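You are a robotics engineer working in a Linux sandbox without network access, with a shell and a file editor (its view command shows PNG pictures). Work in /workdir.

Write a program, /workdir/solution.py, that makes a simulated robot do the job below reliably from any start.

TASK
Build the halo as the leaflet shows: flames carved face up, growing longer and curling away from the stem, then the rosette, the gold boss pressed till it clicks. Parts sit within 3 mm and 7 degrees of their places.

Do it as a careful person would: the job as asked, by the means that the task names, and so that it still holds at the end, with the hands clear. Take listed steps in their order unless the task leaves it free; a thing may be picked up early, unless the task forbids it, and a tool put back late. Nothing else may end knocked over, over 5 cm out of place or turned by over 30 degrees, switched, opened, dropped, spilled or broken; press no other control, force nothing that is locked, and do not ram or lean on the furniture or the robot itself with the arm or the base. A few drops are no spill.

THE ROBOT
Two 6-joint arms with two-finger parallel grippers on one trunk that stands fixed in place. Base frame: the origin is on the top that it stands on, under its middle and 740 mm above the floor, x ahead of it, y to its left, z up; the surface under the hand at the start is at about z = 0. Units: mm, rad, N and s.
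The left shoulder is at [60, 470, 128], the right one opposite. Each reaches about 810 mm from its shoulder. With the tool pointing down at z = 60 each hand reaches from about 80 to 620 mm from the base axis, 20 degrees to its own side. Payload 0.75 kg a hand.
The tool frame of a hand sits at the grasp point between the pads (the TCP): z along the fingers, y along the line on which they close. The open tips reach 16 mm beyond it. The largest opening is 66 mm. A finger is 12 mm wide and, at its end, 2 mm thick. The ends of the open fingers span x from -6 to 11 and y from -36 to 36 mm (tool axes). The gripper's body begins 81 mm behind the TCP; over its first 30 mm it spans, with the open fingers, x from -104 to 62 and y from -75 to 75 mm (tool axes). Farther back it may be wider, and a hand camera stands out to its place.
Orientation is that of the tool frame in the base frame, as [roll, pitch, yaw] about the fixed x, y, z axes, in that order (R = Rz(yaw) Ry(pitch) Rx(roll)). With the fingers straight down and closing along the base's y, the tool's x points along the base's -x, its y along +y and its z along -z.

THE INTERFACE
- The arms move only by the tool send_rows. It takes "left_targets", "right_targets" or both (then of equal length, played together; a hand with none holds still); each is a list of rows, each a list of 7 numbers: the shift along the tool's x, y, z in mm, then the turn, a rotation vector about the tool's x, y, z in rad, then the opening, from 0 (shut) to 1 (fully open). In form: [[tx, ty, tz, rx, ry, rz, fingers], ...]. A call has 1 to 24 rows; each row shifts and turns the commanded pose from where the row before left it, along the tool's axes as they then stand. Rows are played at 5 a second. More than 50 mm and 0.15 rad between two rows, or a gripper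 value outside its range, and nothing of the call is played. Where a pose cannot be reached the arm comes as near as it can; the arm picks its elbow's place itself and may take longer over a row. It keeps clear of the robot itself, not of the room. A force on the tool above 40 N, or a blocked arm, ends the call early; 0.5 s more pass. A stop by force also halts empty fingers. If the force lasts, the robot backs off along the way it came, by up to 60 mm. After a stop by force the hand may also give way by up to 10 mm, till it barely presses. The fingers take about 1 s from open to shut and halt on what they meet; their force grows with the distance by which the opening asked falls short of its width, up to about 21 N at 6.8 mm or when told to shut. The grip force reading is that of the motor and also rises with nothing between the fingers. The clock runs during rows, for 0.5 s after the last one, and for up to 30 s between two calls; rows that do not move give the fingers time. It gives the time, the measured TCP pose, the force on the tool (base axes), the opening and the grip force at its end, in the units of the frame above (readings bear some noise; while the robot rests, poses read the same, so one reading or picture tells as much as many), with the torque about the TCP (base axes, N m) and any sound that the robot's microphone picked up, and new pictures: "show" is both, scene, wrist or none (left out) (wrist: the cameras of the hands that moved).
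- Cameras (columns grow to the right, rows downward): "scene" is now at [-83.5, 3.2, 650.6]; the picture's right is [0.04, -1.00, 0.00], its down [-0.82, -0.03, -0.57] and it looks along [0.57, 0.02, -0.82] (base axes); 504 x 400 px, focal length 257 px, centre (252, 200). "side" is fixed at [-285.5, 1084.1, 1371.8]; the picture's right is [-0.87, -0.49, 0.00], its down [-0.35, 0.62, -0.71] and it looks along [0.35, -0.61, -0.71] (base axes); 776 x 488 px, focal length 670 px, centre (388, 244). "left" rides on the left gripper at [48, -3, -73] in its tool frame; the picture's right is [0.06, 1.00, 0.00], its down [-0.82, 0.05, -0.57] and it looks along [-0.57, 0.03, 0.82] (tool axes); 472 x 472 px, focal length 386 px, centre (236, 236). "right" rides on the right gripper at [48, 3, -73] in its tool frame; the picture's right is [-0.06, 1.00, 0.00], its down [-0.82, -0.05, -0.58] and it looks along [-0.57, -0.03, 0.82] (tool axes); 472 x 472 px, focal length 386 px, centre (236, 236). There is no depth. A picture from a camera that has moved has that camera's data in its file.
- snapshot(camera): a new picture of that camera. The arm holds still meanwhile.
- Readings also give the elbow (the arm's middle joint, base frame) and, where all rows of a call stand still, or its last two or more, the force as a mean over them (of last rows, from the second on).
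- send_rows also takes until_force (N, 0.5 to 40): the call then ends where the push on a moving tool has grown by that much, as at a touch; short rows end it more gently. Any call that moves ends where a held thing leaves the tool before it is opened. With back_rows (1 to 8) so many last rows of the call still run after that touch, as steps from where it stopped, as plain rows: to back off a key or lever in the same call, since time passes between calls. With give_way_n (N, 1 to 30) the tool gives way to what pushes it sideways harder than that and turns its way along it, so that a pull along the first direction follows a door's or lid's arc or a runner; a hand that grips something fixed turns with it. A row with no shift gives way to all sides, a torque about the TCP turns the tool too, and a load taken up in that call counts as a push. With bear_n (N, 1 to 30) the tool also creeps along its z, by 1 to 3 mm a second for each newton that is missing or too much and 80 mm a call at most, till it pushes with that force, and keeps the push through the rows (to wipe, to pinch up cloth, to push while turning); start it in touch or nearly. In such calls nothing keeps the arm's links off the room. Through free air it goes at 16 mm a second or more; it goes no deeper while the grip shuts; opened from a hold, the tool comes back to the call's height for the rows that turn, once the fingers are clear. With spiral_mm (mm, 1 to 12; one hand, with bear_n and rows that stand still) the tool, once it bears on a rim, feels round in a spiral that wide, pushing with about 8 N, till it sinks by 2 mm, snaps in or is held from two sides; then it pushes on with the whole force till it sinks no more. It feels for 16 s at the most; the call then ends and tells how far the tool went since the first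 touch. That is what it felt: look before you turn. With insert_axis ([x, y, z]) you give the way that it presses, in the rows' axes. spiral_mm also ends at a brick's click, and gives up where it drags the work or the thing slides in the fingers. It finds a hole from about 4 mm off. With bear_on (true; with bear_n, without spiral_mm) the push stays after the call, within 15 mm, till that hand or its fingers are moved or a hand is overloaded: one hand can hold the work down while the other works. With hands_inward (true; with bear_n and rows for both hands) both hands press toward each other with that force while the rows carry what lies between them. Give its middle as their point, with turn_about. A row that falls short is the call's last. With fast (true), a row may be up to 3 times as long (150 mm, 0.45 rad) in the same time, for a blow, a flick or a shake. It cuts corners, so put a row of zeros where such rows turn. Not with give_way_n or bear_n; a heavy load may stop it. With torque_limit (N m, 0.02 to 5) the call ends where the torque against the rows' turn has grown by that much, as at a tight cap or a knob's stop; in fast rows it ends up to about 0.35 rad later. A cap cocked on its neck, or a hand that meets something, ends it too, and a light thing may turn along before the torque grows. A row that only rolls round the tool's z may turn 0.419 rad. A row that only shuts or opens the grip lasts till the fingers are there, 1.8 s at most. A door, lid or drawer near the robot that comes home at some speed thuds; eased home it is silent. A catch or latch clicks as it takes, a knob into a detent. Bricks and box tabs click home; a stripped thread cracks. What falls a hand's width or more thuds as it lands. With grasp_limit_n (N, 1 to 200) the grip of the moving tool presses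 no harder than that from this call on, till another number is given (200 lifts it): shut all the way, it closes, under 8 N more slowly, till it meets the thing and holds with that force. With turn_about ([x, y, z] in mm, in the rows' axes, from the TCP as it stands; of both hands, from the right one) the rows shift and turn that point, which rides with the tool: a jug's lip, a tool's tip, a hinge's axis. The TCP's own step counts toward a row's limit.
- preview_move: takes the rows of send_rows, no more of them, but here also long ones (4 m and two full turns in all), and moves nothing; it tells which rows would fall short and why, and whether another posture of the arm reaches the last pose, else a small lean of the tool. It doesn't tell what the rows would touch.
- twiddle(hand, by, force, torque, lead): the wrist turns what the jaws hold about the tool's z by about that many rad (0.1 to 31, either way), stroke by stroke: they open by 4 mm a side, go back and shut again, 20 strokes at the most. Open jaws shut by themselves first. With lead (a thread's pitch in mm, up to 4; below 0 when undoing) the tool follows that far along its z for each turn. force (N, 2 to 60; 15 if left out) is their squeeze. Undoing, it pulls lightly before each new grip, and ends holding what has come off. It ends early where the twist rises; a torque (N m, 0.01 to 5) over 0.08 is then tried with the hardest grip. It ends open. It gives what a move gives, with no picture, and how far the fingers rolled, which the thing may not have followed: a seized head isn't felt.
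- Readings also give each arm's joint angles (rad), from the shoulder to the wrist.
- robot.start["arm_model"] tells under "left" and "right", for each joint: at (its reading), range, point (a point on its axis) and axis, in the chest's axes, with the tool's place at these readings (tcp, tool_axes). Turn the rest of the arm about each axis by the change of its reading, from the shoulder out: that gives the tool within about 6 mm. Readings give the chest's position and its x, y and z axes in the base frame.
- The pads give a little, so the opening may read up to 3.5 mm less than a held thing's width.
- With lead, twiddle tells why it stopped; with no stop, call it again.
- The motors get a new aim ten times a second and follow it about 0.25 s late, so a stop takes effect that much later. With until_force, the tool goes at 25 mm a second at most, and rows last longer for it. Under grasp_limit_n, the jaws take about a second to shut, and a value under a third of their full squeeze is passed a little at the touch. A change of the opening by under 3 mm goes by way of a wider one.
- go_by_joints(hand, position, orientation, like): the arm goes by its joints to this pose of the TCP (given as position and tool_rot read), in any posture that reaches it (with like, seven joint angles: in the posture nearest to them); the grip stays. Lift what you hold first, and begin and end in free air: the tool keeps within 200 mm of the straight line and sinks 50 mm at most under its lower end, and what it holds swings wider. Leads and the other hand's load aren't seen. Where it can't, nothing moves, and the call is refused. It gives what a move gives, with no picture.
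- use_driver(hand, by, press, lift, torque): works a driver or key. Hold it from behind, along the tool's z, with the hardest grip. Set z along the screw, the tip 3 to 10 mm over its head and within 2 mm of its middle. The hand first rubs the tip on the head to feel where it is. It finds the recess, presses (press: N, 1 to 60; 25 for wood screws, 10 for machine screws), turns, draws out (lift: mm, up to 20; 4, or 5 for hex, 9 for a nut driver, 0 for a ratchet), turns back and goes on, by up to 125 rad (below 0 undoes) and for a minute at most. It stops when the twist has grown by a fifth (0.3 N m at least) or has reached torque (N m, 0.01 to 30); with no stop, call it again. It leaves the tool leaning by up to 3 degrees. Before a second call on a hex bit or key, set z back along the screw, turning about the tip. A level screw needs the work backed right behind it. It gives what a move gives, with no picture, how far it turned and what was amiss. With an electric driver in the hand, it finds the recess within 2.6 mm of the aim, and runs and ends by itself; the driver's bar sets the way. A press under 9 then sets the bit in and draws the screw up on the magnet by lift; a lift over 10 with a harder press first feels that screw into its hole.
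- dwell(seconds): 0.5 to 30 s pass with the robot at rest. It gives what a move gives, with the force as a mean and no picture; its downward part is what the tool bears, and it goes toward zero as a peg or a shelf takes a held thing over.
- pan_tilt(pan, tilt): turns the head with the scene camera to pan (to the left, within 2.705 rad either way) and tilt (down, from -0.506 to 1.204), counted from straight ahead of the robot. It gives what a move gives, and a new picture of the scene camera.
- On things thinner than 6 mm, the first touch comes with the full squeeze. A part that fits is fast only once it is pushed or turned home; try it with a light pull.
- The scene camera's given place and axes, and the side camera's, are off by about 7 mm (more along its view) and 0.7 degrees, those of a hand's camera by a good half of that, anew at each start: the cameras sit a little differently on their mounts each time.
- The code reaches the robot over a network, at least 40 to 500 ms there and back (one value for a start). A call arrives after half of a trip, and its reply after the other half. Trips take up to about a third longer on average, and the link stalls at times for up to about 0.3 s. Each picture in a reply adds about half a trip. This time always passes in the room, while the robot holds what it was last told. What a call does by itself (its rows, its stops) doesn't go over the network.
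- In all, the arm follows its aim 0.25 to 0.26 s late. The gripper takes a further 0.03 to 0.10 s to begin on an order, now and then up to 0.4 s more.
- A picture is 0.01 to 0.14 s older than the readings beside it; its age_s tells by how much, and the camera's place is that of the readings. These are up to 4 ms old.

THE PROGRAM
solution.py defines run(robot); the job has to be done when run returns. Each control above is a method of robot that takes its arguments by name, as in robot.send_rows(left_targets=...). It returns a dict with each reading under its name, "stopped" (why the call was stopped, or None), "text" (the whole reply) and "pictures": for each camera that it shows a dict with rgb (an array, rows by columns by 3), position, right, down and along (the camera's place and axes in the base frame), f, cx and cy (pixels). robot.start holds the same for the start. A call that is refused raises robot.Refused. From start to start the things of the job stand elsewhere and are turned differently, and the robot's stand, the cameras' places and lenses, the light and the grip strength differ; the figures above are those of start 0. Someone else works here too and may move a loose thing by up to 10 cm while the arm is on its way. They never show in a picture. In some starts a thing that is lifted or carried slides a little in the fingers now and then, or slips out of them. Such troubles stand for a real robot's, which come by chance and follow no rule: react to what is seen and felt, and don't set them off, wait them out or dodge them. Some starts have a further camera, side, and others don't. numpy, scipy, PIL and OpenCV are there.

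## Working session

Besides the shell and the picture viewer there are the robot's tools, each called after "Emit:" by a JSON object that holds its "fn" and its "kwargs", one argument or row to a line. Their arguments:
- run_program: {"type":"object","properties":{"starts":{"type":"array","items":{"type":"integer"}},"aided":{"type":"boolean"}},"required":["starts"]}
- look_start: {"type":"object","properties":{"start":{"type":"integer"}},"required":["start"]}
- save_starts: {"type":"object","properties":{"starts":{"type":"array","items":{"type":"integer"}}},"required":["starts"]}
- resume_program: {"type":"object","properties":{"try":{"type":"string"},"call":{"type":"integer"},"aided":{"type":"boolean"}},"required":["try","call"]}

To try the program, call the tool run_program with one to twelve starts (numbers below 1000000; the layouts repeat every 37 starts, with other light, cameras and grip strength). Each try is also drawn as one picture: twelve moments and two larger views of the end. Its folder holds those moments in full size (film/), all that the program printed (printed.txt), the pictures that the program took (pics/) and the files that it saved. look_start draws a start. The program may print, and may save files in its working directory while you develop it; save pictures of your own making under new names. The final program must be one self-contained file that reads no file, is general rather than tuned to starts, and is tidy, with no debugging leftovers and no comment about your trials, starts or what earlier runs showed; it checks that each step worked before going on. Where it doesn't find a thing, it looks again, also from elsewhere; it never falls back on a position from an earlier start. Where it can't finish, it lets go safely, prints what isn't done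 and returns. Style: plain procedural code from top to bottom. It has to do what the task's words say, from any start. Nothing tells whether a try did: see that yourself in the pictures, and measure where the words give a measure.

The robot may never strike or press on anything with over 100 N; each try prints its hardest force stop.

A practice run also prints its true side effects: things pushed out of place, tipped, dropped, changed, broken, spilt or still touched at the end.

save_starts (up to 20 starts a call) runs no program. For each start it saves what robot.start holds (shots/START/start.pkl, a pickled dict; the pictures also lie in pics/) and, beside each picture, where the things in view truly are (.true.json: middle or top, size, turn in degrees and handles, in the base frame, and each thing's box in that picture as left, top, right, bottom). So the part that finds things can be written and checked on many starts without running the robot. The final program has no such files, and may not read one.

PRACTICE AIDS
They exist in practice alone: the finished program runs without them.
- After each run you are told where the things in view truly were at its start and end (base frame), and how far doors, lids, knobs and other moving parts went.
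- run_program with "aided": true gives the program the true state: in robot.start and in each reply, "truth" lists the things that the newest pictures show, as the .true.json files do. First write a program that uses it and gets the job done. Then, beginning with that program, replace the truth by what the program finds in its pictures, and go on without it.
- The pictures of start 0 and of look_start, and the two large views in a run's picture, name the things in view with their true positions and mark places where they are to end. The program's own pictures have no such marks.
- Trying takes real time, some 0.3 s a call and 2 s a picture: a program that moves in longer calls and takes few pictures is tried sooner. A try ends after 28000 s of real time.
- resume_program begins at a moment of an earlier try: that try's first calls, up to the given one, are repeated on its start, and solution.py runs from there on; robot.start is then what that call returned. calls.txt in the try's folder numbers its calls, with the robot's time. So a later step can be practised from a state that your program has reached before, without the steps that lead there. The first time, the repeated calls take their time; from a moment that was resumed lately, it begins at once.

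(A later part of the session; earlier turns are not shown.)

```bash
cd /workdir; d=$(ls -d runs/* | tail -1); grep -e miss -e '##' $d/log.txt | sed 's/  */ /g' | head -64
```

```text
## 101 right [[ 1. 18.8 -7.2 0.4 1. 2.1]
 miss [0.7 0.9 -0.3 | -0.2 0.1 0.3] dq [ -0.3 9.4 -16.1 -0.6 10.5 -6.3] lead [ 3.3 5.1 -1.9 1.5 -7.4 12.4] run [ 980 1275 -1119 -16 163 672]
## 102 crown flame [ 1.2 0.7 0.9 -0.1 1.4 0.9]
 miss [0.8 -0.1 -2.1 | -0.6 0.2 0.2] dq [ -0.9 12.5 -15.7 -1.4 13.4 -4.5] lead [ 3.9 -1.4 15.4 2.3 -11.1 12. ] run [ 0 4 63 0 -72 5]
 miss [-0.1 -1.5 -1.2 | -0.9 0.2 0.1] dq [ -0.1 9.2 -12.8 -2.2 18.9 -1.3] lead [ 3.2 2.1 16.2 5.1 -20.2 9.3] run [ 0 2 45 0 -58 4]
 miss [-0.6 -2.2 -2.6 | -1.0 0.3 0.1] dq [ 0.2 9.8 -9.2 -2.1 17.5 -0.8] lead [ 2.8 1.4 12.5 4.9 -18.8 8.8] run [0 0 0 0 0 0]
 miss [0.6 1.4 0.7 | -0.0 0.0 0.1] dq [ -0.2 11.9 -24.8 0.1 13.7 -1.7] lead [ 3.3 -0.9 10.5 3.2 -13.8 1.5] run [ 74 140 -344 1 216 -553]
## 106 left long flame [ 1.3 0.9 0.7 -0.1 1.6 0.3]
 miss [-0.6 -0.3 0.8 | -0.1 0.0 0.3] dq [ 0.7 -1.3 -0.1 0.3 2.9 -4.6] lead [ 2.4 -26.7 7.1 2.9 -7.8 12.1] run [ 0 -8 91 0 -83 1]
 miss [-0.5 -0.3 -0.4 | -0.4 0.1 0.2] dq [ 0.8 7.2 -12.2 -0. 12.8 -3.4] lead [ 2.3 0.1 19.3 3.3 -18.6 11. ] run [ 0 9 40 0 -52 4]
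 miss [-0.8 -0.6 -1.7 | -0.5 0.2 0.2] dq [ 0.7 8.3 -9.9 0.6 11.3 -3.4] lead [ 2.4 -0.9 16.9 2.7 -17.1 11. ] run [0 0 0 0 0 0]
 miss [-4.8 2.6 1.0 | 0.2 -0.1 0.7] dq [10.9 -2.2 0.4 0.2 -1.3 -1.9] lead [ -2.9 -21.3 10.2 3.1 -8.1 9.9] run [-114 -348 607 0 -280 1145]
## 110 right long flame [ 1.2 0.6 1.3 -0.1 1.3 1.4]
 miss [-2.0 0.9 -0.1 | 0.2 -0.1 0.4] dq [ 4.3 -2.1 4. 0.3 -5. -2.5] lead [ 0.5 9.3 6.5 3. -4. 10.4] run [-10 24 37 0 -58 1]
 miss [-2.8 -0.6 -0.2 | 0.0 -0.1 0.2] dq [ 5. -6.2 11.8 -0.9 -6.6 1. ] lead [-1.8 14. -2.5 4.2 -0.9 7.6] run [ -3 22 20 0 -39 2]
 miss [-2.7 -1.1 -1.5 | -0.1 0.1 0.2] dq [ 3.6 -3.6 11.8 0.8 -6. -0.9] lead [-0.4 11.4 -2.5 2.5 -1.5 9.5] run [0 0 0 0 0 0]
 miss [0.1 -0.3 -0.2 | 0.0 -0.1 0.1] dq [ 0.1 -3.1 6.7 -0.9 -4.2 -2.2] lead [ 2.4 10.8 -17.5 4.1 0.5 2.5] run [ 198 345 -690 0 386 -1680]
## 115 left medium flame [ 1.4 0.9 0.7 -0.1 1.6 -0.2]
 miss [-0.6 -1.9 -1.2 | -0.5 0.1 0.2] dq [ 0.6 -0.5 5.3 -1.1 3.7 -3.4] lead [ 1.9 8.5 0.5 4.4 -9.2 11.3] run [ 0 4 62 0 -67 1]
 miss [-0.2 -0.6 -0.3 | -0.3 -0.0 -0.0] dq [ 0.6 2.4 -3.6 -1.4 5.7 1.1] lead [ 1.9 6.2 7.8 4.6 -12.3 7.4] run [ 0 8 36 0 -53 3]
 miss [-0.7 -1.4 -1.7 | -0.4 -0.0 -0.0] dq [ 1.3 0.2 5.2 -1.9 1. 2.2] lead [ 1.2 8.3 -1. 5.1 -7.6 6.4] run [0 0 0 0 0 0]
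 miss [-2.5 0.9 1.3 | 0.4 -0.1 0.3] dq [ 5. -7.1 6.6 2.2 -6.8 -1.7] lead [ -1.5 -12.7 -1.4 1. -0.9 10.3] run [-185 -515 885 1 -386 2325]
## 120 right medium flame [ 1.2 0.4 1.6 -0. 1.2 2.1]
 miss [-1.5 0.9 -0.1 | 0.1 -0.1 0.2] dq [ 3.9 -0.8 1.5 0.1 -3.1 0.8] lead [-2.3 12.1 1.7 1.4 -3.2 7.6] run [ -4 35 27 -1 -55 1]
 miss [-1.7 0.6 0.4 | 0.2 -0.1 0.2] dq [ 3.8 -3.8 5. 0.3 -5.4 0.9] lead [-2.2 15.3 -2.2 1.3 0.1 0.1] run [ -3 25 20 0 -43 0]
 miss [-1.7 -0.3 -0.6 | 0.1 -0.1 0.2] dq [ 3.5 -2.9 7.1 -0.6 -5.8 1. ] lead [-1.8 14.3 -4.3 2.2 0.4 -0.1] run [0 0 0 0 0 0]
 miss [1.8 -0.2 -0.2 | -0.1 -0.2 -0.0] dq [-1.6 0.7 -0.6 -4.4 0.1 -0.8] lead [ 4.2 9.2 -12.2 5.9 -2.5 1.8] run [ 259 366 -687 0 375 -2878]
## 125 left short flame [ 1.4 0.8 0.9 -0.1 1.4 -0.8]
 miss [0.6 -0.9 -1.4 | -0.3 -0.1 0.2] dq [ 0. 1.7 1.5 -3.4 1. -2.8] lead [ 3. 8. -0.2 6.5 -4.8 11.9] run [ 1 13 49 4 -62 0]
 miss [0.6 -0.6 0.2 | -0.1 -0.2 0.2] dq [ 0.2 -1. 1.1 -3.9 1.3 -2.2] lead [ 2.8 10.2 -0.2 6.9 -5.4 11.2] run [ 0 12 29 3 -46 2]
 miss [0.3 -1.2 -1.1 | -0.3 -0.2 0.2] dq [ 0.6 0. 3.9 -3.9 0.3 -1.6] lead [ 2.4 9.2 -3.1 7. -4.4 10.7] run [0 0 0 0 0 0]
 miss [-0.7 -0.3 1.6 | 0.3 -0.2 0.0] dq [ 2.5 -7.2 5.2 -2.6 -3.7 2.8] lead [-0.8 -7.7 -4.7 5.4 -0.3 6.3] run [-176 -491 777 3 -318 3595]
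## 130 right short flame [ 1.3 0.3 1.7 -0.1 1.1 2.8]
 miss [0.8 0.5 -0.1 | 0.1 -0.1 0.1] dq [-0.9 1.2 -1.4 -1. -1.6 -2.4] lead [ 1.5 12. 0.4 4.4 -1.8 3.7] run [ -2 38 28 2 -61 -2]
 miss [0.5 0.2 -0.2 | -0.0 -0.2 -0.2] dq [ 0.4 1. -0.6 -3.1 -0.9 6.2] lead [ 3.1 11.8 -0. 6.3 -1.9 1.3] run [ 0 25 23 0 -47 1]
 miss [0.1 -0.5 -1.2 | -0.1 -0.0 -0.2] dq [ 0.1 1.3 2.7 -1.4 -2.9 5.1] lead [ 3.5 11.4 -3.3 4.6 0.1 2.4] run [0 0 0 0 0 0]
 miss [1.1 0.1 0.5 | -0.0 -0.2 0.2] dq [-0.5 -0. -1.6 -4.1 1.3 -2.8] lead [ 4.1 9.6 -11. 6.9 -4.2 4. ] run [ 221 280 -514 0 291 -4181]
## 135 left tiny flame [ 1.5 0.6 1.2 -0.1 1.3 -1.4]
 miss [0.8 -0.7 1.4 | -0.0 -0.3 0.0] dq [ 0.4 -3.7 1.6 -5.1 1.9 1.5] lead [ 3.2 13.9 -2. 8.2 -4.5 6.7] run [ 0 22 39 3 -61 2]
 miss [0.8 0.4 0.1 | -0.1 -0.3 0.2] dq [ 0.8 2.7 -5. -5.5 3.9 -0.5] lead [ 2.9 8.5 4.1 8.1 -7.1 3.3] run [ 0 23 23 4 -46 0]
 miss [0.6 -0.0 -1.0 | -0.2 -0.3 0.2] dq [ 1. 3.3 -2.3 -5.3 1.5 -0.2] lead [ 2.6 7.9 1.3 8. -4.7 3. ] run [0 0 0 0 0 0]
 miss [0.0 0.2 1.6 | 0.1 -0.2 0.2] dq [ 1.3 -3.5 -0.4 -2.8 0.7 -1.4] lead [ -0.1 -10. 1. 5.6 -4.3 3.5] run [ -100 -324 455 4 -175 -1356]
## 139 right tiny flame [ 1.4 0.3 1.7 -0.1 1.1 -2.7]
 miss [1.5 0.4 1.2 | 0.1 -0.1 -0.2] dq [-2.2 -1.4 -2.2 -2.1 0.7 2.8] lead [ 2.8 14.2 3. 5.4 -5.3 5. ] run [ 0 34 33 2 -65 1]
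 miss [1.4 0.1 0.8 | 0.3 -0.2 0.0] dq [-2.5 -3. 1.9 -1.9 -3.8 -2.1] lead [ 5.9 16.2 -0.5 4.9 -0.9 4.6] run [ 1 28 24 1 -49 -2]
 miss [1.0 -0.8 -0.2 | 0.1 -0.2 0.0] dq [-1.4 -2.5 5.1 -3.2 -4.8 -0.2] lead [ 4.9 15.7 -3.7 6.3 -0. 2.7] run [0 0 0 0 0 0]
## 142 left [[10.9 -7.4 -5.5 -8.1 1.3 2.7]
 miss [5.9 2.2 -1.0 | 0.8 0.6 0.6] dq [-11.5 27.1 -14.5 15. -4.3 -21.1] lead [ 11.6 -6.6 3.2 -14.1 0.9 29.3] run [-1141 0 -90 -4 583 2946]
 miss [0.3 0.8 -0.1 | 0.3 0.2 -0.3] dq [ 1.6 2.5 -4. -0.9 7.2 6.2] lead [ 3.5 -12.7 -7.9 -5. -3.9 -6. ] run [ -902 1085 -782 3 44 -1221]
## 145 crown flame [-1.2 0.5 1.3 0.1 1.3 -1.4]
 miss [0.4 0.6 1.5 | 0.0 -0.1 0.0] dq [ 0.5 -2.9 -0.2 2. 2.9 -0.9] lead [ 4.6 -8.1 1.6 -7.2 -3.5 -0.4] run [ -1 20 40 0 -67 -5]
 miss [0.4 -0.5 0.9 | 0.0 -0.0 -0.1] dq [ 0.1 0.9 -4.7 0.3 3.8 1.5] lead [ 5. -11.1 6.2 -9.6 -5.2 5.2] run [ 0 23 24 -1 -47 0]
 miss [0.1 0.1 -0.2 | 0.2 0.2 -0.1] dq [ 0.7 3.1 -4.6 -1.1 5.8 2.5] lead [ 4.4 -13.3 6.2 -8.2 -7.2 4.3] run [0 0 0 0 0 0]
 miss [0.7 0.8 0.3 | -0.0 -0.1 -0.0] dq [ 1.6 -2.3 2.5 1.3 -0.8 1.7] lead [ 2.9 -31.5 0.4 -6.6 -1.7 -3.4] run [ -19 -205 265 0 -107 -649]
## 149 left long flame [-1.2 0.4 1.6 0.1 1.2 -2.1]
 miss [0.2 -0.5 1.0 | -0.3 -0.2 0.2] dq [-0.4 -3.2 1.6 0.5 -3.8 -3.4] lead [ 5.1 -5.9 0.5 -9.7 1.5 1.7] run [ -1 30 31 0 -61 -1]
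 miss [-0.3 0.1 -0.3 | 0.1 -0.0 -0.1] dq [-0.8 0.6 0. 0.9 0.6 1.1] lead [ 5.4 -8.7 1.7 -10.1 -1.7 5.1] run [ 0 27 20 0 -43 2]
 miss [-0.6 0.8 -1.3 | 0.1 0.1 -0.1] dq [-0. 0.8 3.7 -1. -2. 2.4] lead [ 4.7 -9. -2. -8.2 0.9 3.8] run [0 0 0 0 0 0]
 miss [0.7 0.5 -1.6 | -0.0 -0.1 -0.1] dq [ 0.8 -0.9 7.2 2. -7.3 1.9] lead [ 3.6 -9.9 -17.9 -7.2 8.5 4.8] run [ -19 335 -630 0 346 1234]
## 153 right long flame [-1.2 0.7 1. 0.1 1.4 -0.8]
 miss [0.1 0.1 -0.8 | -0.1 -0.1 -0.0] dq [-0.4 -1.8 6. 1.6 -6.8 -0.6] lead [ 4.8 -8.8 -4.3 -10.6 5.5 -1.1] run [ 0 16 38 -1 -53 -1]
 miss [0.1 -0.5 0.5 | -0.0 0.0 0.1] dq [-0. 1.7 -4.8 -0.6 3.1 -0.9] lead [ 4.4 -11.8 4.7 -8.2 -2.4 -0.8] run [ 0 17 23 0 -38 0]
 miss [-0.2 -0.0 -0.8 | 0.1 0.0 0.1] dq [-0.5 2.5 -1.8 0.1 1.6 -2.8] lead [ 4.9 -12.7 1.7 -8.9 -0.9 1.1] run [0 0 0 0 0 0]
 miss [0.4 0.1 -0.2 | 0.0 0.3 -0.1] dq [ 3.4 1.5 -1.5 -5.1 2. 8. ] lead [ 0.4 -32.6 2.9 -3.7 -1.4 -10.2] run [ -68 -469 726 0 -291 -1951]
```

```bash
cd /workdir && wc -l p/*.py && cat p/a_base.py
```

```text
  204 p/a_base.py
  217 p/b_arm.py
  227 p/c_see.py
  554 p/d_job.py
   31 p/dbg.py
 1233 total
"""Builds the flame halo: disc, nine flames, rosette and boss.

Poses are 4x4 matrices in the base frame; lengths are in mm and angles in rad. A part's own frame lies on its
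underside: under the middle of a round part, and at a flame's root with x towards its tip.
"""
import cv2
import numpy as np
from numpy.linalg import inv, norm
from scipy.optimize import least_squares
from scipy.spatial.distance import cdist
from scipy.spatial.transform import Rotation

ARM = {}    # for each hand: joint aim and reading, grip, calibration, and what it holds
ROOM = {}   # the robot, its last reply, the edges of the table and the places of the parts


# ---------------------------------------------------------------- rigid motions

def turn(vector):
    angle = np.sqrt(vector[0] ** 2 + vector[1] ** 2 + vector[2] ** 2)
    if angle < 1e-12:
        return np.eye(3)
    x, y, z = np.asarray(vector) / angle
    cross = np.array([[0, -z, y], [z, 0, -x], [-y, x, 0]])
    return np.eye(3) + np.sin(angle) * cross + (1 - np.cos(angle)) * cross @ cross


def frame(position=(0, 0, 0), axes=np.eye(3)):
    pose = np.eye(4)
    pose[:3, :3], pose[:3, 3] = axes, position
    return pose


def shift(x, y, z):
    return frame((x, y, z))


def rx(angle):
    c, s = np.cos(angle), np.sin(angle)
    return np.array([[1, 0, 0, 0], [0, c, -s, 0], [0, s, c, 0], [0, 0, 0, 1]])


def ry(angle):
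    c, s = np.cos(angle), np.sin(angle)
    return np.array([[c, 0, s, 0], [0, 1, 0, 0], [-s, 0, c, 0], [0, 0, 0, 1]])


def rz(angle):
    c, s = np.cos(angle), np.sin(angle)
    return np.array([[c, -s, 0, 0], [s, c, 0, 0], [0, 0, 1, 0], [0, 0, 0, 1]])


def flat(x, y, angle):
    return shift(x, y, 0) @ rz(angle)


def lifted(pose, height):
    return shift(0, 0, height) @ pose


def apply(pose, points):
    return np.asarray(points, float) @ pose[:3, :3].T + pose[:3, 3]


def heading(pose):
    return np.arctan2(pose[1, 0], pose[0, 0])


def level(pose):
    return flat(pose[0, 3], pose[1, 3], heading(pose))


def slant(pose):
    return np.arccos(min(pose[2, 2], 1))


def twist(pose):
    """A pose as six numbers: its shift and its rotation vector."""
    return np.r_[pose[:3, 3], Rotation.from_matrix(pose[:3, :3]).as_rotvec()]


def gap(a, b):
    """Shift and rotation vector from pose b to pose a, in base axes."""
    return twist(frame(a[:3, 3] - b[:3, 3], a[:3, :3] @ b[:3, :3].T))


# ---------------------------------------------------------------- the parts

DISC, ROSETTE, BOSS = 'disc', 'rosette', 'boss'

# Flame bodies seen from above, carved face up, as they sit left of the crown.
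FLAME_BODY = {
    'crown': [(0, -17.9), (16.3, -20.2), (20.5, -20.4), (24.8, -19.8), (27, -16.6), (32.9, -16.1), (40.1, -14.2),
              (51.7, -9.5), (53.7, -7.4), (77.5, -1.7), (80.2, -0.6), (80.2, 0.6), (77.5, 1.7), (53.7, 7.4),
              (51.7, 9.5), (40.1, 14.2), (32.9, 16.1), (27, 16.6), (24.8, 19.8), (20.5, 20.4), (16.3, 20.2),
              (0, 17.9)],
    'long': [(0, -17.5), (7.1, -19.6), (13.6, -21.1), (15.4, -21.2), (16.9, -18.4), (23.7, -20.1), (29, -20.6),
             (39.2, -20.6), (40.7, -19.4), (48.7, -21), (58.9, -24.2), (61.4, -24.1), (67.3, -26), (67, -24.4),
             (50.4, -10.5), (47.6, -7), (35.8, 5.1), (32.1, 8.2), (27.7, 11.1), (26.3, 14.3), (25, 15.4),
             (20.9, 17.4), (16.3, 18.4), (6.1, 17.8), (3.8, 18.7), (0, 17.7)],
    'medium': [(0, -17.5), (5.8, -19.6), (11.3, -21.1), (12.5, -21.1), (13.7, -18.3), (18.2, -19.6), (22.1, -20.1),
               (31.8, -19.8), (33.3, -18.5), (39.2, -19.3), (45.6, -21.2), (54.6, -22.4), (54.9, -21.9), (54.8, -21),
               (48.2, -15.4), (41.1, -8.7), (29.6, 5.5), (26.5, 8.6), (22.9, 11.1), (21.7, 14.5), (20.4, 15.5),
               (17.7, 17.2), (13.7, 18.4), (7.1, 17.7), (1.7, 18.4), (0, 17.2)],
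    'short': [(0, -18.2), (5.2, -20.1), (9, -21.3), (10.1, -21.3), (11, -18.5), (16, -19.9), (20.6, -19.8),
              (25.8, -18.9), (26.9, -17.4), (32, -17.7), (37.1, -18.8), (40.9, -18.2), (44.3, -19.1), (44.2, -17.2),
              (33.6, -7.1), (31.1, -3.1), (22.3, 8.7), (18.5, 11.9), (17.2, 15.8), (13.4, 18.2), (10.7, 18.7),
              (7.1, 18.2), (1.7, 18.7), (0, 17.8)],
    'tiny': [(0, -18.1), (5.5, -20.6), (7.5, -21), (8, -18.7), (14.3, -19.2), (19.1, -17.4), (20.1, -15.9),
             (24.4, -15.7), (28.7, -16), (30.2, -15), (32.9, -15), (33.1, -13.5), (25, -5), (16.5, 9.6),
             (13.8, 12.3), (13, 15.9), (10.6, 18.1), (8.2, 18.9), (2.9, 17.9), (1.9, 18.8), (0, 17.7)]}


def edge_samples(low, top, step):
    """Points, with their directions, along the lower, upper and jutting upright edges of a solid."""
    sense = np.sign(cv2.contourArea(low[:, :2].astype(np.float32), True))
    points, ways = [], []
    for i in range(len(low)):
        edges = [(ring[i - 1], ring[i]) for ring in (low, top)]
        before, after = low[i - 1] - low[i - 2], low[i] - low[i - 1]
        if sense * np.cross(before, after)[2] > 0.3 * norm(before) * norm(after):
            edges.append((low[i - 1], top[i - 1]))
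        for a, b in edges:
            count = max(1, round(norm(b - a) / step))
            points += [a + (b - a) * (k + 0.5) / count for k in range(count)]
            ways += [(b - a) / norm(b - a)] * count
    return np.c_[points, ways]


def model_of(solids, step=1.0):
    """A model made of solids, each given by its lower and its upper ring of corners."""
    samples = np.concatenate([edge_samples(low, top, step) for low, top in solids])
    moments = cv2.moments(solids[0][0][:, :2].astype(np.float32))
    centre = np.array([moments['m10'] / moments['m00'], moments['m01'] / moments['m00'], 7])
    rim = samples[samples[:, 2] == 0, :3]
    footprint = np.concatenate([rim[::4]] + [rim[::12] * k + centre * [1, 1, 0] * (1 - k) for k in (0.3, 0.65)])
    return dict(solids=solids, points=samples[:, :3], ways=samples[:, 3:], centre=centre, area=moments['m00'],
                footprint=footprint)


def prism(outline, height):
    outline = np.array(outline, float)[:, :2]
    return np.c_[outline, np.zeros(len(outline))], np.c_[outline, np.broadcast_to(height, len(outline))]


def circle(radius, z, count=24):
    angles = np.arange(count) * 2 * np.pi / count
    return np.c_[radius * np.cos(angles), radius * np.sin(angles), np.full(count, z)]


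def flame_model(size, side):
    tenon = [(0, 16), (0, 5.68), (-14.15, 9.2), (-14.15, -9.2), (0, -5.68), (0, -16)]
    heights = [14.8, 16, 16, 16, 16, 14.8] + [13.6] * len(FLAME_BODY[size])
    return model_of([prism(np.array(tenon + FLAME_BODY[size]) * [1, side], heights)])


def disc_model():
    side = [(65, -21.12, 0), (65, -6.02, 0), (50.98, -9.55, 0), (50.98, 9.55, 0), (65, 6.02, 0)]
    rim = [corner[:2] for k in range(-4, 5) for corner in apply(rz(k * np.pi / 5), side)]
    stem = [(-65, 21.12), (-65.1, 16.83), (-71.33, 15.54), (-95.06, 10.97), (-117, 11)]
    return model_of([prism(rim + stem + [(x, -y) for x, y in stem[:0:-1]], 15.2)], 1.5)


def rosette_model():
    angles = np.linspace(-1.24, 1.24, 9)[:-1]
    petal = np.c_[18 + 9.2 * np.cos(angles), 9.2 * np.sin(angles), 0 * angles]
    return model_of([prism(np.concatenate([apply(rz(k * np.pi / 4), petal) for k in range(8)]), 10.6)], 1.2)


def boss_model():
    rings = [circle(*ring) for ring in ((11.05, 0), (11.05, 8.5), (10.2, 11.7), (7.8, 14.5), (4.2, 16.4))]
    return model_of(list(zip(rings, rings[1:])))


def list_parts():
    """All parts in the leaflet's order: model, place on the disc, and how each is gripped and fitted.

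    grip is where the fingertips go, width what they hold there, entry the height of the underside where it meets
    the slot or the peg, nose the point that enters, and turns the number of ways in which the part fits.
    """
    parts = {DISC: dict(disc_model(), place=np.eye(4), grip=(0, 0, 20), width=8, turns=1)}
    for k, size in enumerate(FLAME_BODY):
        for side, word in ((1, 'left '), (-1, 'right ')) if k else ((0, ''),):
            parts[f'{word}{size} flame'] = dict(
                flame_model(size, side or 1), place=rz(side * k * np.pi / 5) @ shift(65.4, 0, 0),
                grip=(12.5, -1.2 * side, 2.5), width=40, entry=16, nose=(-5, 0, 0), turns=1)
    parts[ROSETTE] = dict(rosette_model(), place=shift(0, 0, 16), grip=(0, 0, 2.5), width=52, entry=38,
                          nose=(0, 0, 0), turns=8)
    parts[BOSS] = dict(boss_model(), place=shift(0, 0, 29), grip=(0, 0, 2.5), width=22, entry=38,
                       nose=(0, 0, 0), turns=12)
    return parts


PART = list_parts()
ORDER = list(PART)[1:]
FLAMES = ORDER[:-2]


def halo_model(names):
    """The disc with these parts in their places."""
    return model_of([tuple(apply(PART[name]['place'], ring) for ring in solid)
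                     for name in [DISC, *names] for solid in PART[name]['solids']], 1.5)
```

```bash
cd /workdir && cat p/b_arm.py
```

```text
# ---------------------------------------------------------------- the arms

SIDE = {'left': 1, 'right': -1}
SHOULDER = {hand: np.array([60., 470 * side, 128]) for hand, side in SIDE.items()}
UPPER_ARM, FOREARM, WRIST, CRANK = 305.9, 300.0, 199.7, 0.1974
JOINT_LOW = np.array([-3.0, -1.8, 0.5, -1.5, 0.2, -2.94])
JOINT_HIGH = np.array([3.0, 1.2, 3.05, 1.5, 2.18, 2.94])
DOWN = np.diag([-1., 1, -1, 1])     # tool pointing down
TIP = shift(3.5, 0, 16)             # between the fingertips, in the tool frame
FULL_OPENING = 66
TRAVEL_HEIGHT = 62                  # of the fingertips
HAND_SHAPE = np.array([(x, side * y, z) for side in (1, -1) for x, y, z in (
    (-2, 30, 16), (9, 30, 16), (3, 10, 16), (-15, 48, -20), (15, 48, -20), (-22, 70, -60), (0, 72, -60), (22, 70, -60),
    (62, 12, -75), (40, 30, -80), (62, 12, -111), (-60, 25, -100), (-104, 12, -111), (-104, 12, -150),
    (50, 50, -200), (-50, 50, -200))])


def forward(hand, q):
    return (frame(SHOULDER[hand]) @ rz(q[0]) @ ry(q[1] + CRANK) @ shift(0, 0, UPPER_ARM) @ ry(q[2] - CRANK)
            @ shift(0, 0, FOREARM) @ rz(q[3]) @ ry(q[4]) @ rz(q[5]) @ shift(0, 0, WRIST))


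def inverse(hand, pose):
    w = pose[:3, 3] - WRIST * pose[:3, 2] - SHOULDER[hand]
    waist = np.arctan2(w[1], w[0])
    elbow = np.arccos(np.clip((w @ w - UPPER_ARM ** 2 - FOREARM ** 2) / (2 * UPPER_ARM * FOREARM), -1, 1))
    up = (np.arctan2(np.hypot(w[0], w[1]), w[2])
          - np.arctan2(FOREARM * np.sin(elbow), UPPER_ARM + FOREARM * np.cos(elbow)))
    m = (rz(waist) @ ry(up + elbow)).T @ pose
    return np.array([waist, up - CRANK, elbow + CRANK, np.arctan2(m[1, 2], m[0, 2]),
                     np.arccos(np.clip(m[2, 2], -1, 1)), np.arctan2(m[2, 1], -m[2, 0])])


def tool_at(hand, q):
    """Where the tool truly is when the joints read q."""
    return forward(hand, q + ARM[hand]['calibration'][:6])


def tool(hand):
    return tool_at(hand, ARM[hand]['q'])


def joints_for(hand, pose):
    return inverse(hand, pose) - ARM[hand]['calibration'][:6]


def mount(hand, calibration=None):
    """The hand camera's pose in the tool frame."""
    c = ARM[hand]['calibration'] if calibration is None else calibration
    return ARM[hand]['mount'] @ frame(c[6:9], turn(c[9:]))


def azimuth(hand, point):
    return np.arctan2(point[1] - SHOULDER[hand][1], point[0] - SHOULDER[hand][0])


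def read_pose(reply, hand):
    return frame(reply[hand + '_position'], Rotation.from_euler('xyz', reply[hand + '_tool_rot']).as_matrix())


def camera_pose(picture):
    return frame(picture['position'], np.array([picture['right'], picture['down'], picture['along']]).T)


def opening(hand):
    return ROOM['reply'][hand + '_opening']


def clear(points, spare=0):
    """Whether points keep off the table, the mast, the shoulders, the walls and the leaning leaflets."""
    x, y, z = points.T
    mast = np.hypot(x + 0.3 * np.maximum(z - 95, 0), y) - np.interp(z, (20, 40), (54, 32))
    shoulder = np.hypot(x - 60, abs(y) - 470) - np.interp(z, (95, 135), (93, 62))
    behind = np.minimum(np.interp(y, *ROOM['foot']) + 0.65 * z, ROOM['back wall']) - x - 8
    return z.min() > -8 and min(mast.min(), shoulder.min(), behind.min(), y.min() - ROOM['right wall'] - 8) > spare


def allowed(hand, q, spare=0):
    """Whether the arm may take these joint angles, with so many mm to spare."""
    return (min((q - JOINT_LOW).min(), (JOINT_HIGH - q).min()) > 0.015 * spare
            and clear(apply(tool_at(hand, q), HAND_SHAPE), spare)
            and clear(apply(forward(hand, q), HAND_SHAPE[6:]) + [0, 0, 4], spare - 2))


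def raised(pose):
    return lifted(pose, max(0, TRAVEL_HEIGHT - (pose @ TIP)[2, 3]))


def reaches(hand, pose, spare=0):
    """Whether the tool can come down to a pose from the travel height."""
    return all(allowed(hand, joints_for(hand, p), spare) for p in (pose, raised(pose)))


def send(hand, aims, still=2, look=False, **options):
    """Plays joint aims as rows of tool steps. Tells whether all of them were played."""
    arm = ARM[hand]
    poses = [forward(hand, q) for q in [arm['aim'], *aims]]
    steps = [twist(inv(a) @ b).tolist() for a, b in zip(poses, poses[1:])] + [[0.] * 6] * still
    rows = [step + [min(arm['grip'] / FULL_OPENING, 1.)] for step in steps]
    arm['aim'], complete = ([arm['aim'], *aims])[-1], True
    while rows and complete:
        show = 'wrist' if look and len(rows) <= 24 else 'none'
        reply = ROOM['robot'].send_rows(**{hand + '_targets': rows[:24]}, show=show, **options)
        rows, complete = rows[24:], not reply['stopped'] and 'out of reach' not in reply['text']
        ROOM['reply'], arm['q'] = reply, inverse(hand, read_pose(reply, hand))
        dbg_call(hand, reply, complete) #dbg
    if hand in reply.get('pictures', {}):
        arm['q'] = inverse(hand, camera_pose(reply['pictures'][hand]) @ inv(arm['mount']))
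    if not complete:
        arm['aim'] = arm['q']
    return complete


def set_grip(hand, width, look=False):
    ARM[hand]['grip'] = float(width)
    return send(hand, [], still=5, look=look)


def line(hand, start, end, step):
    """Joint angles along a straight line of the tool; the wrist rolls evenly and never through its end stop."""
    ends = []
    for q in (start, end):
        pose = forward(hand, q)
        lean = twist(pose @ rz(q[0] - q[5]) @ DOWN)[3:]
        ends.append(np.r_[pose[:3, 3], lean, q[0] - azimuth(hand, pose[:3, 3]), q[5]])
    change = ends[1] - ends[0]
    count = int(max(norm(change[:3]) / step, norm(gap(forward(hand, start), forward(hand, end))[3:]) / 0.12,
                    abs(change[7] - (end[0] - start[0])) / 0.12)) + 1
    between = [ends[0] + change * k / count for k in range(1, count)]
    return [inverse(hand, frame(v[:3], turn(v[3:6])) @ DOWN @ rz(v[7] - v[6] - azimuth(hand, v)))
            for v in between] + [end]


def slack(hand, q, sense):
    """How far the aim of each joint has to lead it, for friction and weight, when it moves in this sense."""
    load = 6.29 * np.sin(q[1] + CRANK) + 3.81 * np.sin(q[1] + q[2])
    rising = np.array([2, 9 - 1.5 * load, 7, 3, 2, 4]) / 1000 + ARM[hand]['lead'][0]
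    falling = np.array([-4, -5 - 3.2 * load, -6, -3, -6, -5]) / 1000 + ARM[hand]['lead'][1]
    return np.where(sense > 0, rising, falling)


def drive(hand, path, learn=True, **options):
    """Takes the joints along a path, easing into its end, and learns their slack from where they stop."""
    arm = ARM[hand]
    before, end = [arm['q'], *path][-2:]
    length = norm(gap(forward(hand, before), forward(hand, end)) * [1, 1, 1, 200, 200, 200])
    path = path[:-1] + [end + (before - end) * left / length for left in (12, 5, 1.5) if left < 0.7 * length] + [end]
    aim, reached, run, aims = arm['aim'], arm['q'], np.zeros(6), []
    for q in path:
        change = q - reached
        moving = abs(change) > 0.0008
        new = np.where(moving, q + slack(hand, q, change), aim)
        reached = np.where(moving, q, reached)
        run = np.where(moving, np.where(run * change > 0, run + change, change), run)
        step = gap(forward(hand, new), forward(hand, aim))
        count = int(max(norm(step[:3]) / 47, norm(step[3:]) / 0.14)) + 1
        aims += [aim + (new - aim) * (k + 1) / count for k in range(count)]
        aim = new
    complete = send(hand, aims, **options)
    if complete and learn:
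        arm['lead'] += 0.3 * (end - arm['q']).clip(-0.012, 0.012) * np.array([run > 0.006, run < -0.006])
    dbg_miss(hand, end, run) #dbg
    return complete


def move(hand, pose, step=15, **options):
    return drive(hand, line(hand, ARM[hand]['q'], joints_for(hand, pose), step), **options)


def travel(hand, pose, **options):
    """Goes up, across and down to a pose; by way of the open table where the straight way is not clear."""
    other = 'left' if hand == 'right' else 'right'
    if not ARM[other]['parked']:
        park(other)
    ARM[hand]['parked'] = False
    up, over = joints_for(hand, raised(tool(hand))), joints_for(hand, raised(pose))
    step = 30 if ARM[hand]['hold'] is not None else 42
    routes = [[up, over]]
    for x, y in ((280, 120), (330, 270)):
        hub = joints_for(hand, shift(x, SIDE[hand] * y, TRAVEL_HEIGHT + 20) @ DOWN)
        routes.append([up, np.r_[hub[:5], up[5]], np.r_[hub[:5], over[5]], over])
    paths = [[q for a, b in zip(route, route[1:]) for q in line(hand, a, b, step)] for route in routes]
    path = min(paths, key=lambda p: sum(not allowed(hand, q, -2) for q in p))
    path = line(hand, ARM[hand]['q'], up, 15) + path
    if raised(pose)[2, 3] > pose[2, 3] + 1:
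        path += [over] + line(hand, over, joints_for(hand, pose), 15)
    return drive(hand, path, **options)


def park(hand):
    """Takes a hand up and aside, clear of the work and of the head camera's view."""
    other = 'left' if hand == 'right' else 'right'
    was_parked, ARM[other]['parked'] = ARM[other]['parked'], True
    travel(hand, shift(250, 430 * SIDE[hand], 230) @ DOWN, still=0)
    ARM[hand]['parked'], ARM[other]['parked'] = True, was_parked


def wiggle(hand, goal, nose, top, bottom, size=0.01, **options):
    """Lowers the held part's nose onto a goal while the wrist circles, so that it finds its way in."""
    arm = ARM[hand]
    start, free, weights = arm['q'], [1, 3, 4, 5], np.array([1, 1, 1, 25, 25, 60])
    rising, falling = slack(hand, start, np.ones(6)), slack(hand, start, -np.ones(6))
    lead = np.r_[(arm['aim'] - start)[:3], (rising + falling)[3:] / 2]
    lead[1] = np.clip(lead[1], rising[1] - 0.003, rising[1] + 0.003)
    held, aims, q = arm['hold'] @ frame(nose), [], start.copy()
    for row in range(24):
        target = lifted(level(goal), top + (bottom - top) * (row + 1) / 24) @ frame(nose)
        for _ in range(2):
            errors = np.array([gap(tool_at(hand, q + d) @ held, target) * weights
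                               for d in [np.zeros(6), *np.eye(6)[free] * 1e-4]])
            q[free] -= np.linalg.lstsq((errors[1:] - errors[0]).T / 1e-4, errors[0], rcond=None)[0]
        phase = row * np.pi / 4
        circling = np.array([0, 0, 0, np.cos(phase), np.sin(phase), 1.5 * np.sin(1.5 * phase)])
        aims.append(q + lead + size * min(1, (23 - row) / 4) * circling)
    return send(hand, aims, still=0, **options)
```

```bash
cd /workdir && cat p/c_see.py
```

```text
# ---------------------------------------------------------------- pictures

def tones(colours):
    """How red and how yellow colours are, whatever their brightness."""
    red, green, blue = np.moveaxis(colours, -1, 0)
    return (red - green) / (red + green + 12), (green - blue) / (green + blue + 12)


def warmth(view, colours):
    """How far colours are from the table's towards wood or gold."""
    red, yellow = tones(colours)
    return np.maximum(red - view['table'][0], yellow - view['table'][1])


def view_of(picture, pose):
    image = picture['rgb'].astype(np.float32)
    smooth = cv2.GaussianBlur(image, (0, 0), 0.9)
    red, yellow = tones(smooth)
    greenest = red < np.percentile(red, 20)
    view = dict(image=image, smooth=smooth, pose=pose, lens=(picture['f'], picture['cx'] - 0.5, picture['cy'] - 0.5),
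                table=(np.median(red[greenest]), np.median(yellow[greenest])), hidden=np.zeros(red.shape, np.uint8))
    view['warmth'] = warmth(view, smooth)
    return view


def hand_view(hand):
    """The picture that the hand's camera has of this moment, with what the fingers hide."""
    if hand not in ROOM['reply'].get('pictures', {}):
        send(hand, [], look=True)
    view = view_of(ROOM['reply']['pictures'][hand], tool(hand) @ mount(hand))
    inner = opening(hand) / 2
    fingers = [[np.array([[8.5 + 0.19 * s, side * inner, 16 - s], [8.5 + 0.19 * s, side * outer, 16 - s],
                          [-1.5 - 0.37 * s, side * outer, 16 - s], [-1.5 - 0.37 * s, side * inner, 16 - s]])
                for s, outer in ((0, inner + 2), (70, inner + 41))] for side in (1, -1)]
    view.update(hand=hand, q=ARM[hand]['q'], hidden=cover(view, dict(solids=fingers), tool(hand), 15))
    return view


def project(lens, points):
    return points[..., :2] / np.maximum(points[..., 2:], 5) * lens[0] + lens[1:]


def on_table(view, pixel, height=7):
    ray = view['pose'][:3, :3] @ np.r_[(np.asarray(pixel) - view['lens'][1:]) / view['lens'][0], 1]
    return view['pose'][:3, 3] + ray * (height - view['pose'][2, 3]) / min(ray[2], -0.01)


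def paint(shape, lens, model, seen):
    """The silhouette of a model whose pose in the camera's frame is seen."""
    mask = np.zeros(shape, np.uint8)
    for solid in model['solids']:
        low, top = [np.round(project(lens, apply(seen, ring)).clip(-9000, 9000) * 16).astype(np.int32)
                    for ring in solid]
        cv2.fillPoly(mask, [low], 1, shift=4)
        cv2.fillPoly(mask, [top], 1, shift=4)
        for side in np.stack([low, np.roll(low, -1, 0), np.roll(top, -1, 0), top], 1):
            cv2.fillConvexPoly(mask, side, 1, shift=4)
    return mask


def cover(view, model, pose, grown=11):
    """The pixels that a model at a pose takes up, with a margin."""
    mask = paint(view['warmth'].shape, view['lens'], model, inv(view['pose']) @ pose)
    return cv2.dilate(mask, np.ones((grown, grown)))


def sample(mask, pixels, outside):
    columns, rows = np.round(pixels).astype(int).T
    inside = (columns >= 0) & (rows >= 0) & (columns < mask.shape[1]) & (rows < mask.shape[0])
    return np.where(inside, mask[rows.clip(0, mask.shape[0] - 1), columns.clip(0, mask.shape[1] - 1)], outside)


def contour(view, model, seen, hidden):
    """The model's points that lie on its visible outline, with their pixels and outward normals."""
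    f, cx, cy = view['lens']
    points = apply(seen, model['points'])
    pixels = project(view['lens'], points)
    along = project(view['lens'], points + 0.1 * model['ways'] @ seen[:3, :3].T) - pixels
    length = norm(along, axis=1)
    normals = np.c_[along[:, 1], -along[:, 0]] / (length[:, None] + 1e-12)
    mask = paint(np.multiply(hidden.shape, 2), (2 * f, 2 * cx + 0.5, 2 * cy + 0.5), model, seen)
    ahead, behind = [sample(mask, 2 * (pixels + side * normals) + 0.5, 1) for side in (1, -1)]
    normals[ahead > behind] *= -1
    keep = ((ahead != behind) & (sample(mask, 2 * (pixels + 3 * normals) + 0.5, 1) == 0)
            & (sample(mask, 2 * (pixels - 2.5 * normals) + 0.5, 0) == 1) & (length * points[:, 2] > 0.03 * f)
            & (points[:, 2] > 5) & (sample(hidden, pixels, 1) == 0)
            & (pixels > 4).all(1) & (pixels < np.array(hidden.shape[::-1]) - 5).all(1))
    return model['points'][keep], pixels[keep], normals[keep]


def find_edges(view, pixels, normals, reach):
    """For each pixel, how far along its normal the part gives way to the table, and how sure that is."""
    steps = np.arange(-reach - 3, reach + 3.01, 0.5)
    lines = pixels[:, None] + steps[None, :, None] * normals[:, None]
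    across = np.c_[-normals[:, 1], normals[:, 0]][:, None]
    profile = np.mean([cv2.remap(view['image'], (lines + k * across).astype(np.float32), None, cv2.INTER_LINEAR,
                                 borderMode=cv2.BORDER_REPLICATE) for k in (-1, 0, 1)], 0)
    n = len(steps) - 12
    inner, outer = [sum(profile[:, k:k + n] for k in ks) / 3 for ks in ((0, 1, 2), (10, 11, 12))]
    warm_in, warm_out = warmth(view, inner), warmth(view, outer)
    score = (norm(profile[:, 7:n + 7] - profile[:, 5:n + 5], axis=2) * np.exp(-0.8 * (steps[6:n + 6] / reach) ** 2)
             * (warm_in > 0.14) * (warm_in - warm_out > 0.09) * np.interp(warm_out, (0.08, 0.16, 0.25), (1, 0.2, 0)))
    rows, best = np.arange(len(pixels)), score.argmax(1)
    inner, outer = inner[rows, best], outer[rows, best]
    blend = np.einsum('nkc,nc->nk', profile[rows[:, None], best[:, None] + np.arange(13)], outer - inner)
    rise = np.diff(blend, axis=1).clip(0)[:, 2:10] ** 2
    middle = rise @ (np.arange(8) - 3.5) / 2 / (rise.sum(1) + 1e-9)
    glare = 0.34 * (outer - inner).sum(1) / ((outer + inner).sum(1) + 1e-6) - 0.05
    return steps[best + 6] + middle + glare, (score[rows, best] > 0) * (norm(outer - inner, axis=1) / 30).clip(0, 1)


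def fit(view, model, pose, spread, reaches, hidden=0, start=None):
    """Fits a model's outline to the picture. spread tells how far it may be from the pose, in its own axes.

    Gives its pose, the information on it, and the number and the share of outline points that agree.
    """
    expected, prior = inv(view['pose']) @ pose, np.diag(1 / np.array(spread, float) ** 2)
    seen = expected if start is None else inv(view['pose']) @ start
    for reach in reaches:
        points, pixels, normals = contour(view, model, seen, view['hidden'] | hidden)
        if len(points) < 12:
            return dict(pose=pose, count=0, share=0)
        offsets, sure = find_edges(view, pixels, normals, reach)
        edges = pixels + offsets[:, None] * normals
        for k in range(4):
            p = apply(seen, points)
            misses = ((edges - project(view['lens'], p)) * normals).sum(1)
            slope = np.c_[normals, -(normals * p[:, :2]).sum(1) / p[:, 2]] * view['lens'][0] / p[:, 2:] @ seen[:3, :3]
            slope = np.c_[slope, np.cross(points, slope)]
            weights = 4 * sure / (1 + (misses / (max(reach / 4, 0.4) / (1 + k / 2) + 0.15)) ** 2) ** 2
            information = slope.T @ (slope * weights[:, None])
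            pull = slope.T @ (weights * misses) - prior @ twist(inv(expected) @ seen)
            change = np.linalg.solve(information + prior, pull)
            seen = seen @ frame(change[:3], turn(change[3:]))
    agree = (sure > 0) & (abs(misses) < max(1, 0.45 * view['lens'][0] / p[:, 2].mean()))
    dbg_fit(view, edges - misses[:, None] * normals, agree) #dbg
    return dict(pose=view['pose'] @ seen, seen=seen, information=information, count=agree.sum(), share=agree.mean())


def good(found, share=0.65):
    return found['count'] >= 20 and found['share'] >= share


def slide(view, model, pose, reach, angles, scales=(1,), hidden=0):
    """Slides a model's silhouette over the picture, by up to reach pixels, and gives the pose that suits best."""
    signs = ((view['warmth'] - 0.15) / 0.05).clip(-1, 1).astype(np.float32)
    signs[cv2.dilate(view['hidden'] | hidden, np.ones((9, 9))) > 0] = 0
    signs = cv2.copyMakeBorder(signs, reach, reach, reach, reach, cv2.BORDER_CONSTANT, value=0)
    seen, centre, band, trials = inv(view['pose']) @ pose, model['centre'], np.ones((15, 15)), []
    for angle in angles:
        for scale in scales:
            trial = frame(apply(seen, centre) * (scale - 1)) @ seen @ frame(centre) @ rz(angle) @ frame(-centre)
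            mask = paint(view['warmth'].shape, view['lens'], model, trial)
            pattern = (mask - cv2.erode(mask, band)).astype(np.float32) - (cv2.dilate(mask, band) - mask)
            _, score, _, place = cv2.minMaxLoc(cv2.matchTemplate(signs, pattern, cv2.TM_CCORR))
            moved = (np.array(place) - reach) / view['lens'][0] * apply(trial, centre)[2]
            trials.append((score / (abs(pattern).sum() + 1), view['pose'] @ shift(*moved, 0) @ trial))
    return max(trials, key=lambda trial: trial[0])[1]


def blobs(view, threshold):
    """The patches of wood or gold: mask, place on the table, area in square mm, and whether each is seen whole."""
    mask = cv2.morphologyEx((view['warmth'] > threshold).astype(np.uint8), cv2.MORPH_CLOSE, np.ones((3, 3)))
    count, labels, stats, centres = cv2.connectedComponentsWithStats(mask)
    cut = view['hidden'] > 0
    cut[[0, -1]] = cut[:, [0, -1]] = True
    found = []
    for k in np.flatnonzero(stats[1:, 4] >= 12) + 1:
        place, right, below = [on_table(view, centres[k] + step) for step in ((0, 0), (1, 0), (0, 1))]
        area = stats[k, 4] * norm(np.cross(right - place, below - place))
        if (180 < area < 24000 and -30 < place[0] < np.interp(place[1], *ROOM['foot']) + 10
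                and ROOM['right wall'] < place[1] < 520):
            patch = labels == k
            found.append(dict(mask=patch, box=stats[k, :4], place=place, area=area, whole=cut[patch].mean() < 0.004))
    return found


def likeness(view, blob, names):
    """For each of these parts, how well its silhouette can overlap a blob, and at what pose; the best first."""
    f, cx, cy = view['lens']
    x, y, width, height = blob['box']
    side = int(1.5 * max(width, height)) + 2
    left, top, zoom = x + (width - side) / 2, y + (height - side) / 2, 96 / side
    target = cv2.warpAffine(blob['mask'].astype(np.float32), np.array([[zoom, 0, -left * zoom], [0, zoom, -top * zoom]]),
                            (96, 96)) > 0.5
    lens, results = (f * zoom, (cx - left) * zoom, (cy - top) * zoom), []
    for name in names:
        part, trials = PART[name], []
        if 0.75 < blob['area'] / part['area'] < 2.4:
            for angle in np.arange(0, 2 * np.pi / part['turns'] - 0.01, np.pi / 24):
                pose = frame(blob['place']) @ rz(angle) @ frame(-part['centre'])
                mask = paint(target.shape, lens, part, inv(view['pose']) @ pose) > 0
                trials.append(((mask & target).sum() / (mask | target).sum(), name, pose))
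            results.append(max(trials, key=lambda trial: trial[0]))
    return sorted(results, key=lambda result: -result[0])


def identify(view, blob):
    """The part that a blob in a hand camera's picture shows, with its pose, or None."""
    results = []
    for overlap, name, pose in likeness(view, blob, PART)[:3]:
        found = fit(view, PART[name], pose, (6, 6, 4, 0.02, 0.02, 0.2), (6, 4, 3, 2, 2))
        mask = cover(view, PART[name], found['pose'], 1) > 0
        overlap = (mask & blob['mask']).sum() / (mask | blob['mask']).sum()
        dbg_note('   like', name, round(overlap, 2), round(found['share'], 2), found['count'], found['pose'][:3, 3]) #dbg
        if overlap > 0.8 and good(found, 0.7) and abs(found['pose'][2, 3]) < 0.05 * view['pose'][2, 3]:
            results.append((overlap + found['share'], name, found['pose']))
    return max(results, key=lambda result: result[0])[1:] if results else None


def map_table(view):
    """Finds where the table ends in the head camera's picture: at the walls and at the feet of the leaflets."""
    xs, ys = np.arange(0, 800, 3.), np.arange(-720, 600, 3.)
    grid = np.stack(np.meshgrid(xs, ys, [0.], indexing='ij'), -1)[:, :, 0]
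    pixels = project(view['lens'], apply(inv(view['pose']), grid)).astype(np.float32)
    red, yellow = tones(cv2.remap(view['smooth'], pixels, None, cv2.INTER_LINEAR))
    green = (yellow - red > 0.5 * (view['table'][1] - view['table'][0])).astype(np.uint8)
    _, labels, stats, _ = cv2.connectedComponentsWithStats(cv2.morphologyEx(green, cv2.MORPH_OPEN, np.ones((5, 5))))
    table = labels == 1 + stats[1:, 4].argmax()
    far = cv2.morphologyEx((table * xs[:, None]).max(0)[None], cv2.MORPH_CLOSE, np.ones((1, 39)))[0]
    ROOM['right wall'] = np.median(ys[table[(xs > 300) & (xs < 600)].argmax(1)])
    ROOM['back wall'] = np.percentile(far, 90)
    facing = (abs(np.roll(far, 4) - np.roll(far, -4)) < 14) & (far > 380)
    foot = cv2.erode(np.where(facing, far, ROOM['back wall'])[None], np.ones((1, 13)))[0]
    ROOM['foot'] = (ys, foot)
```

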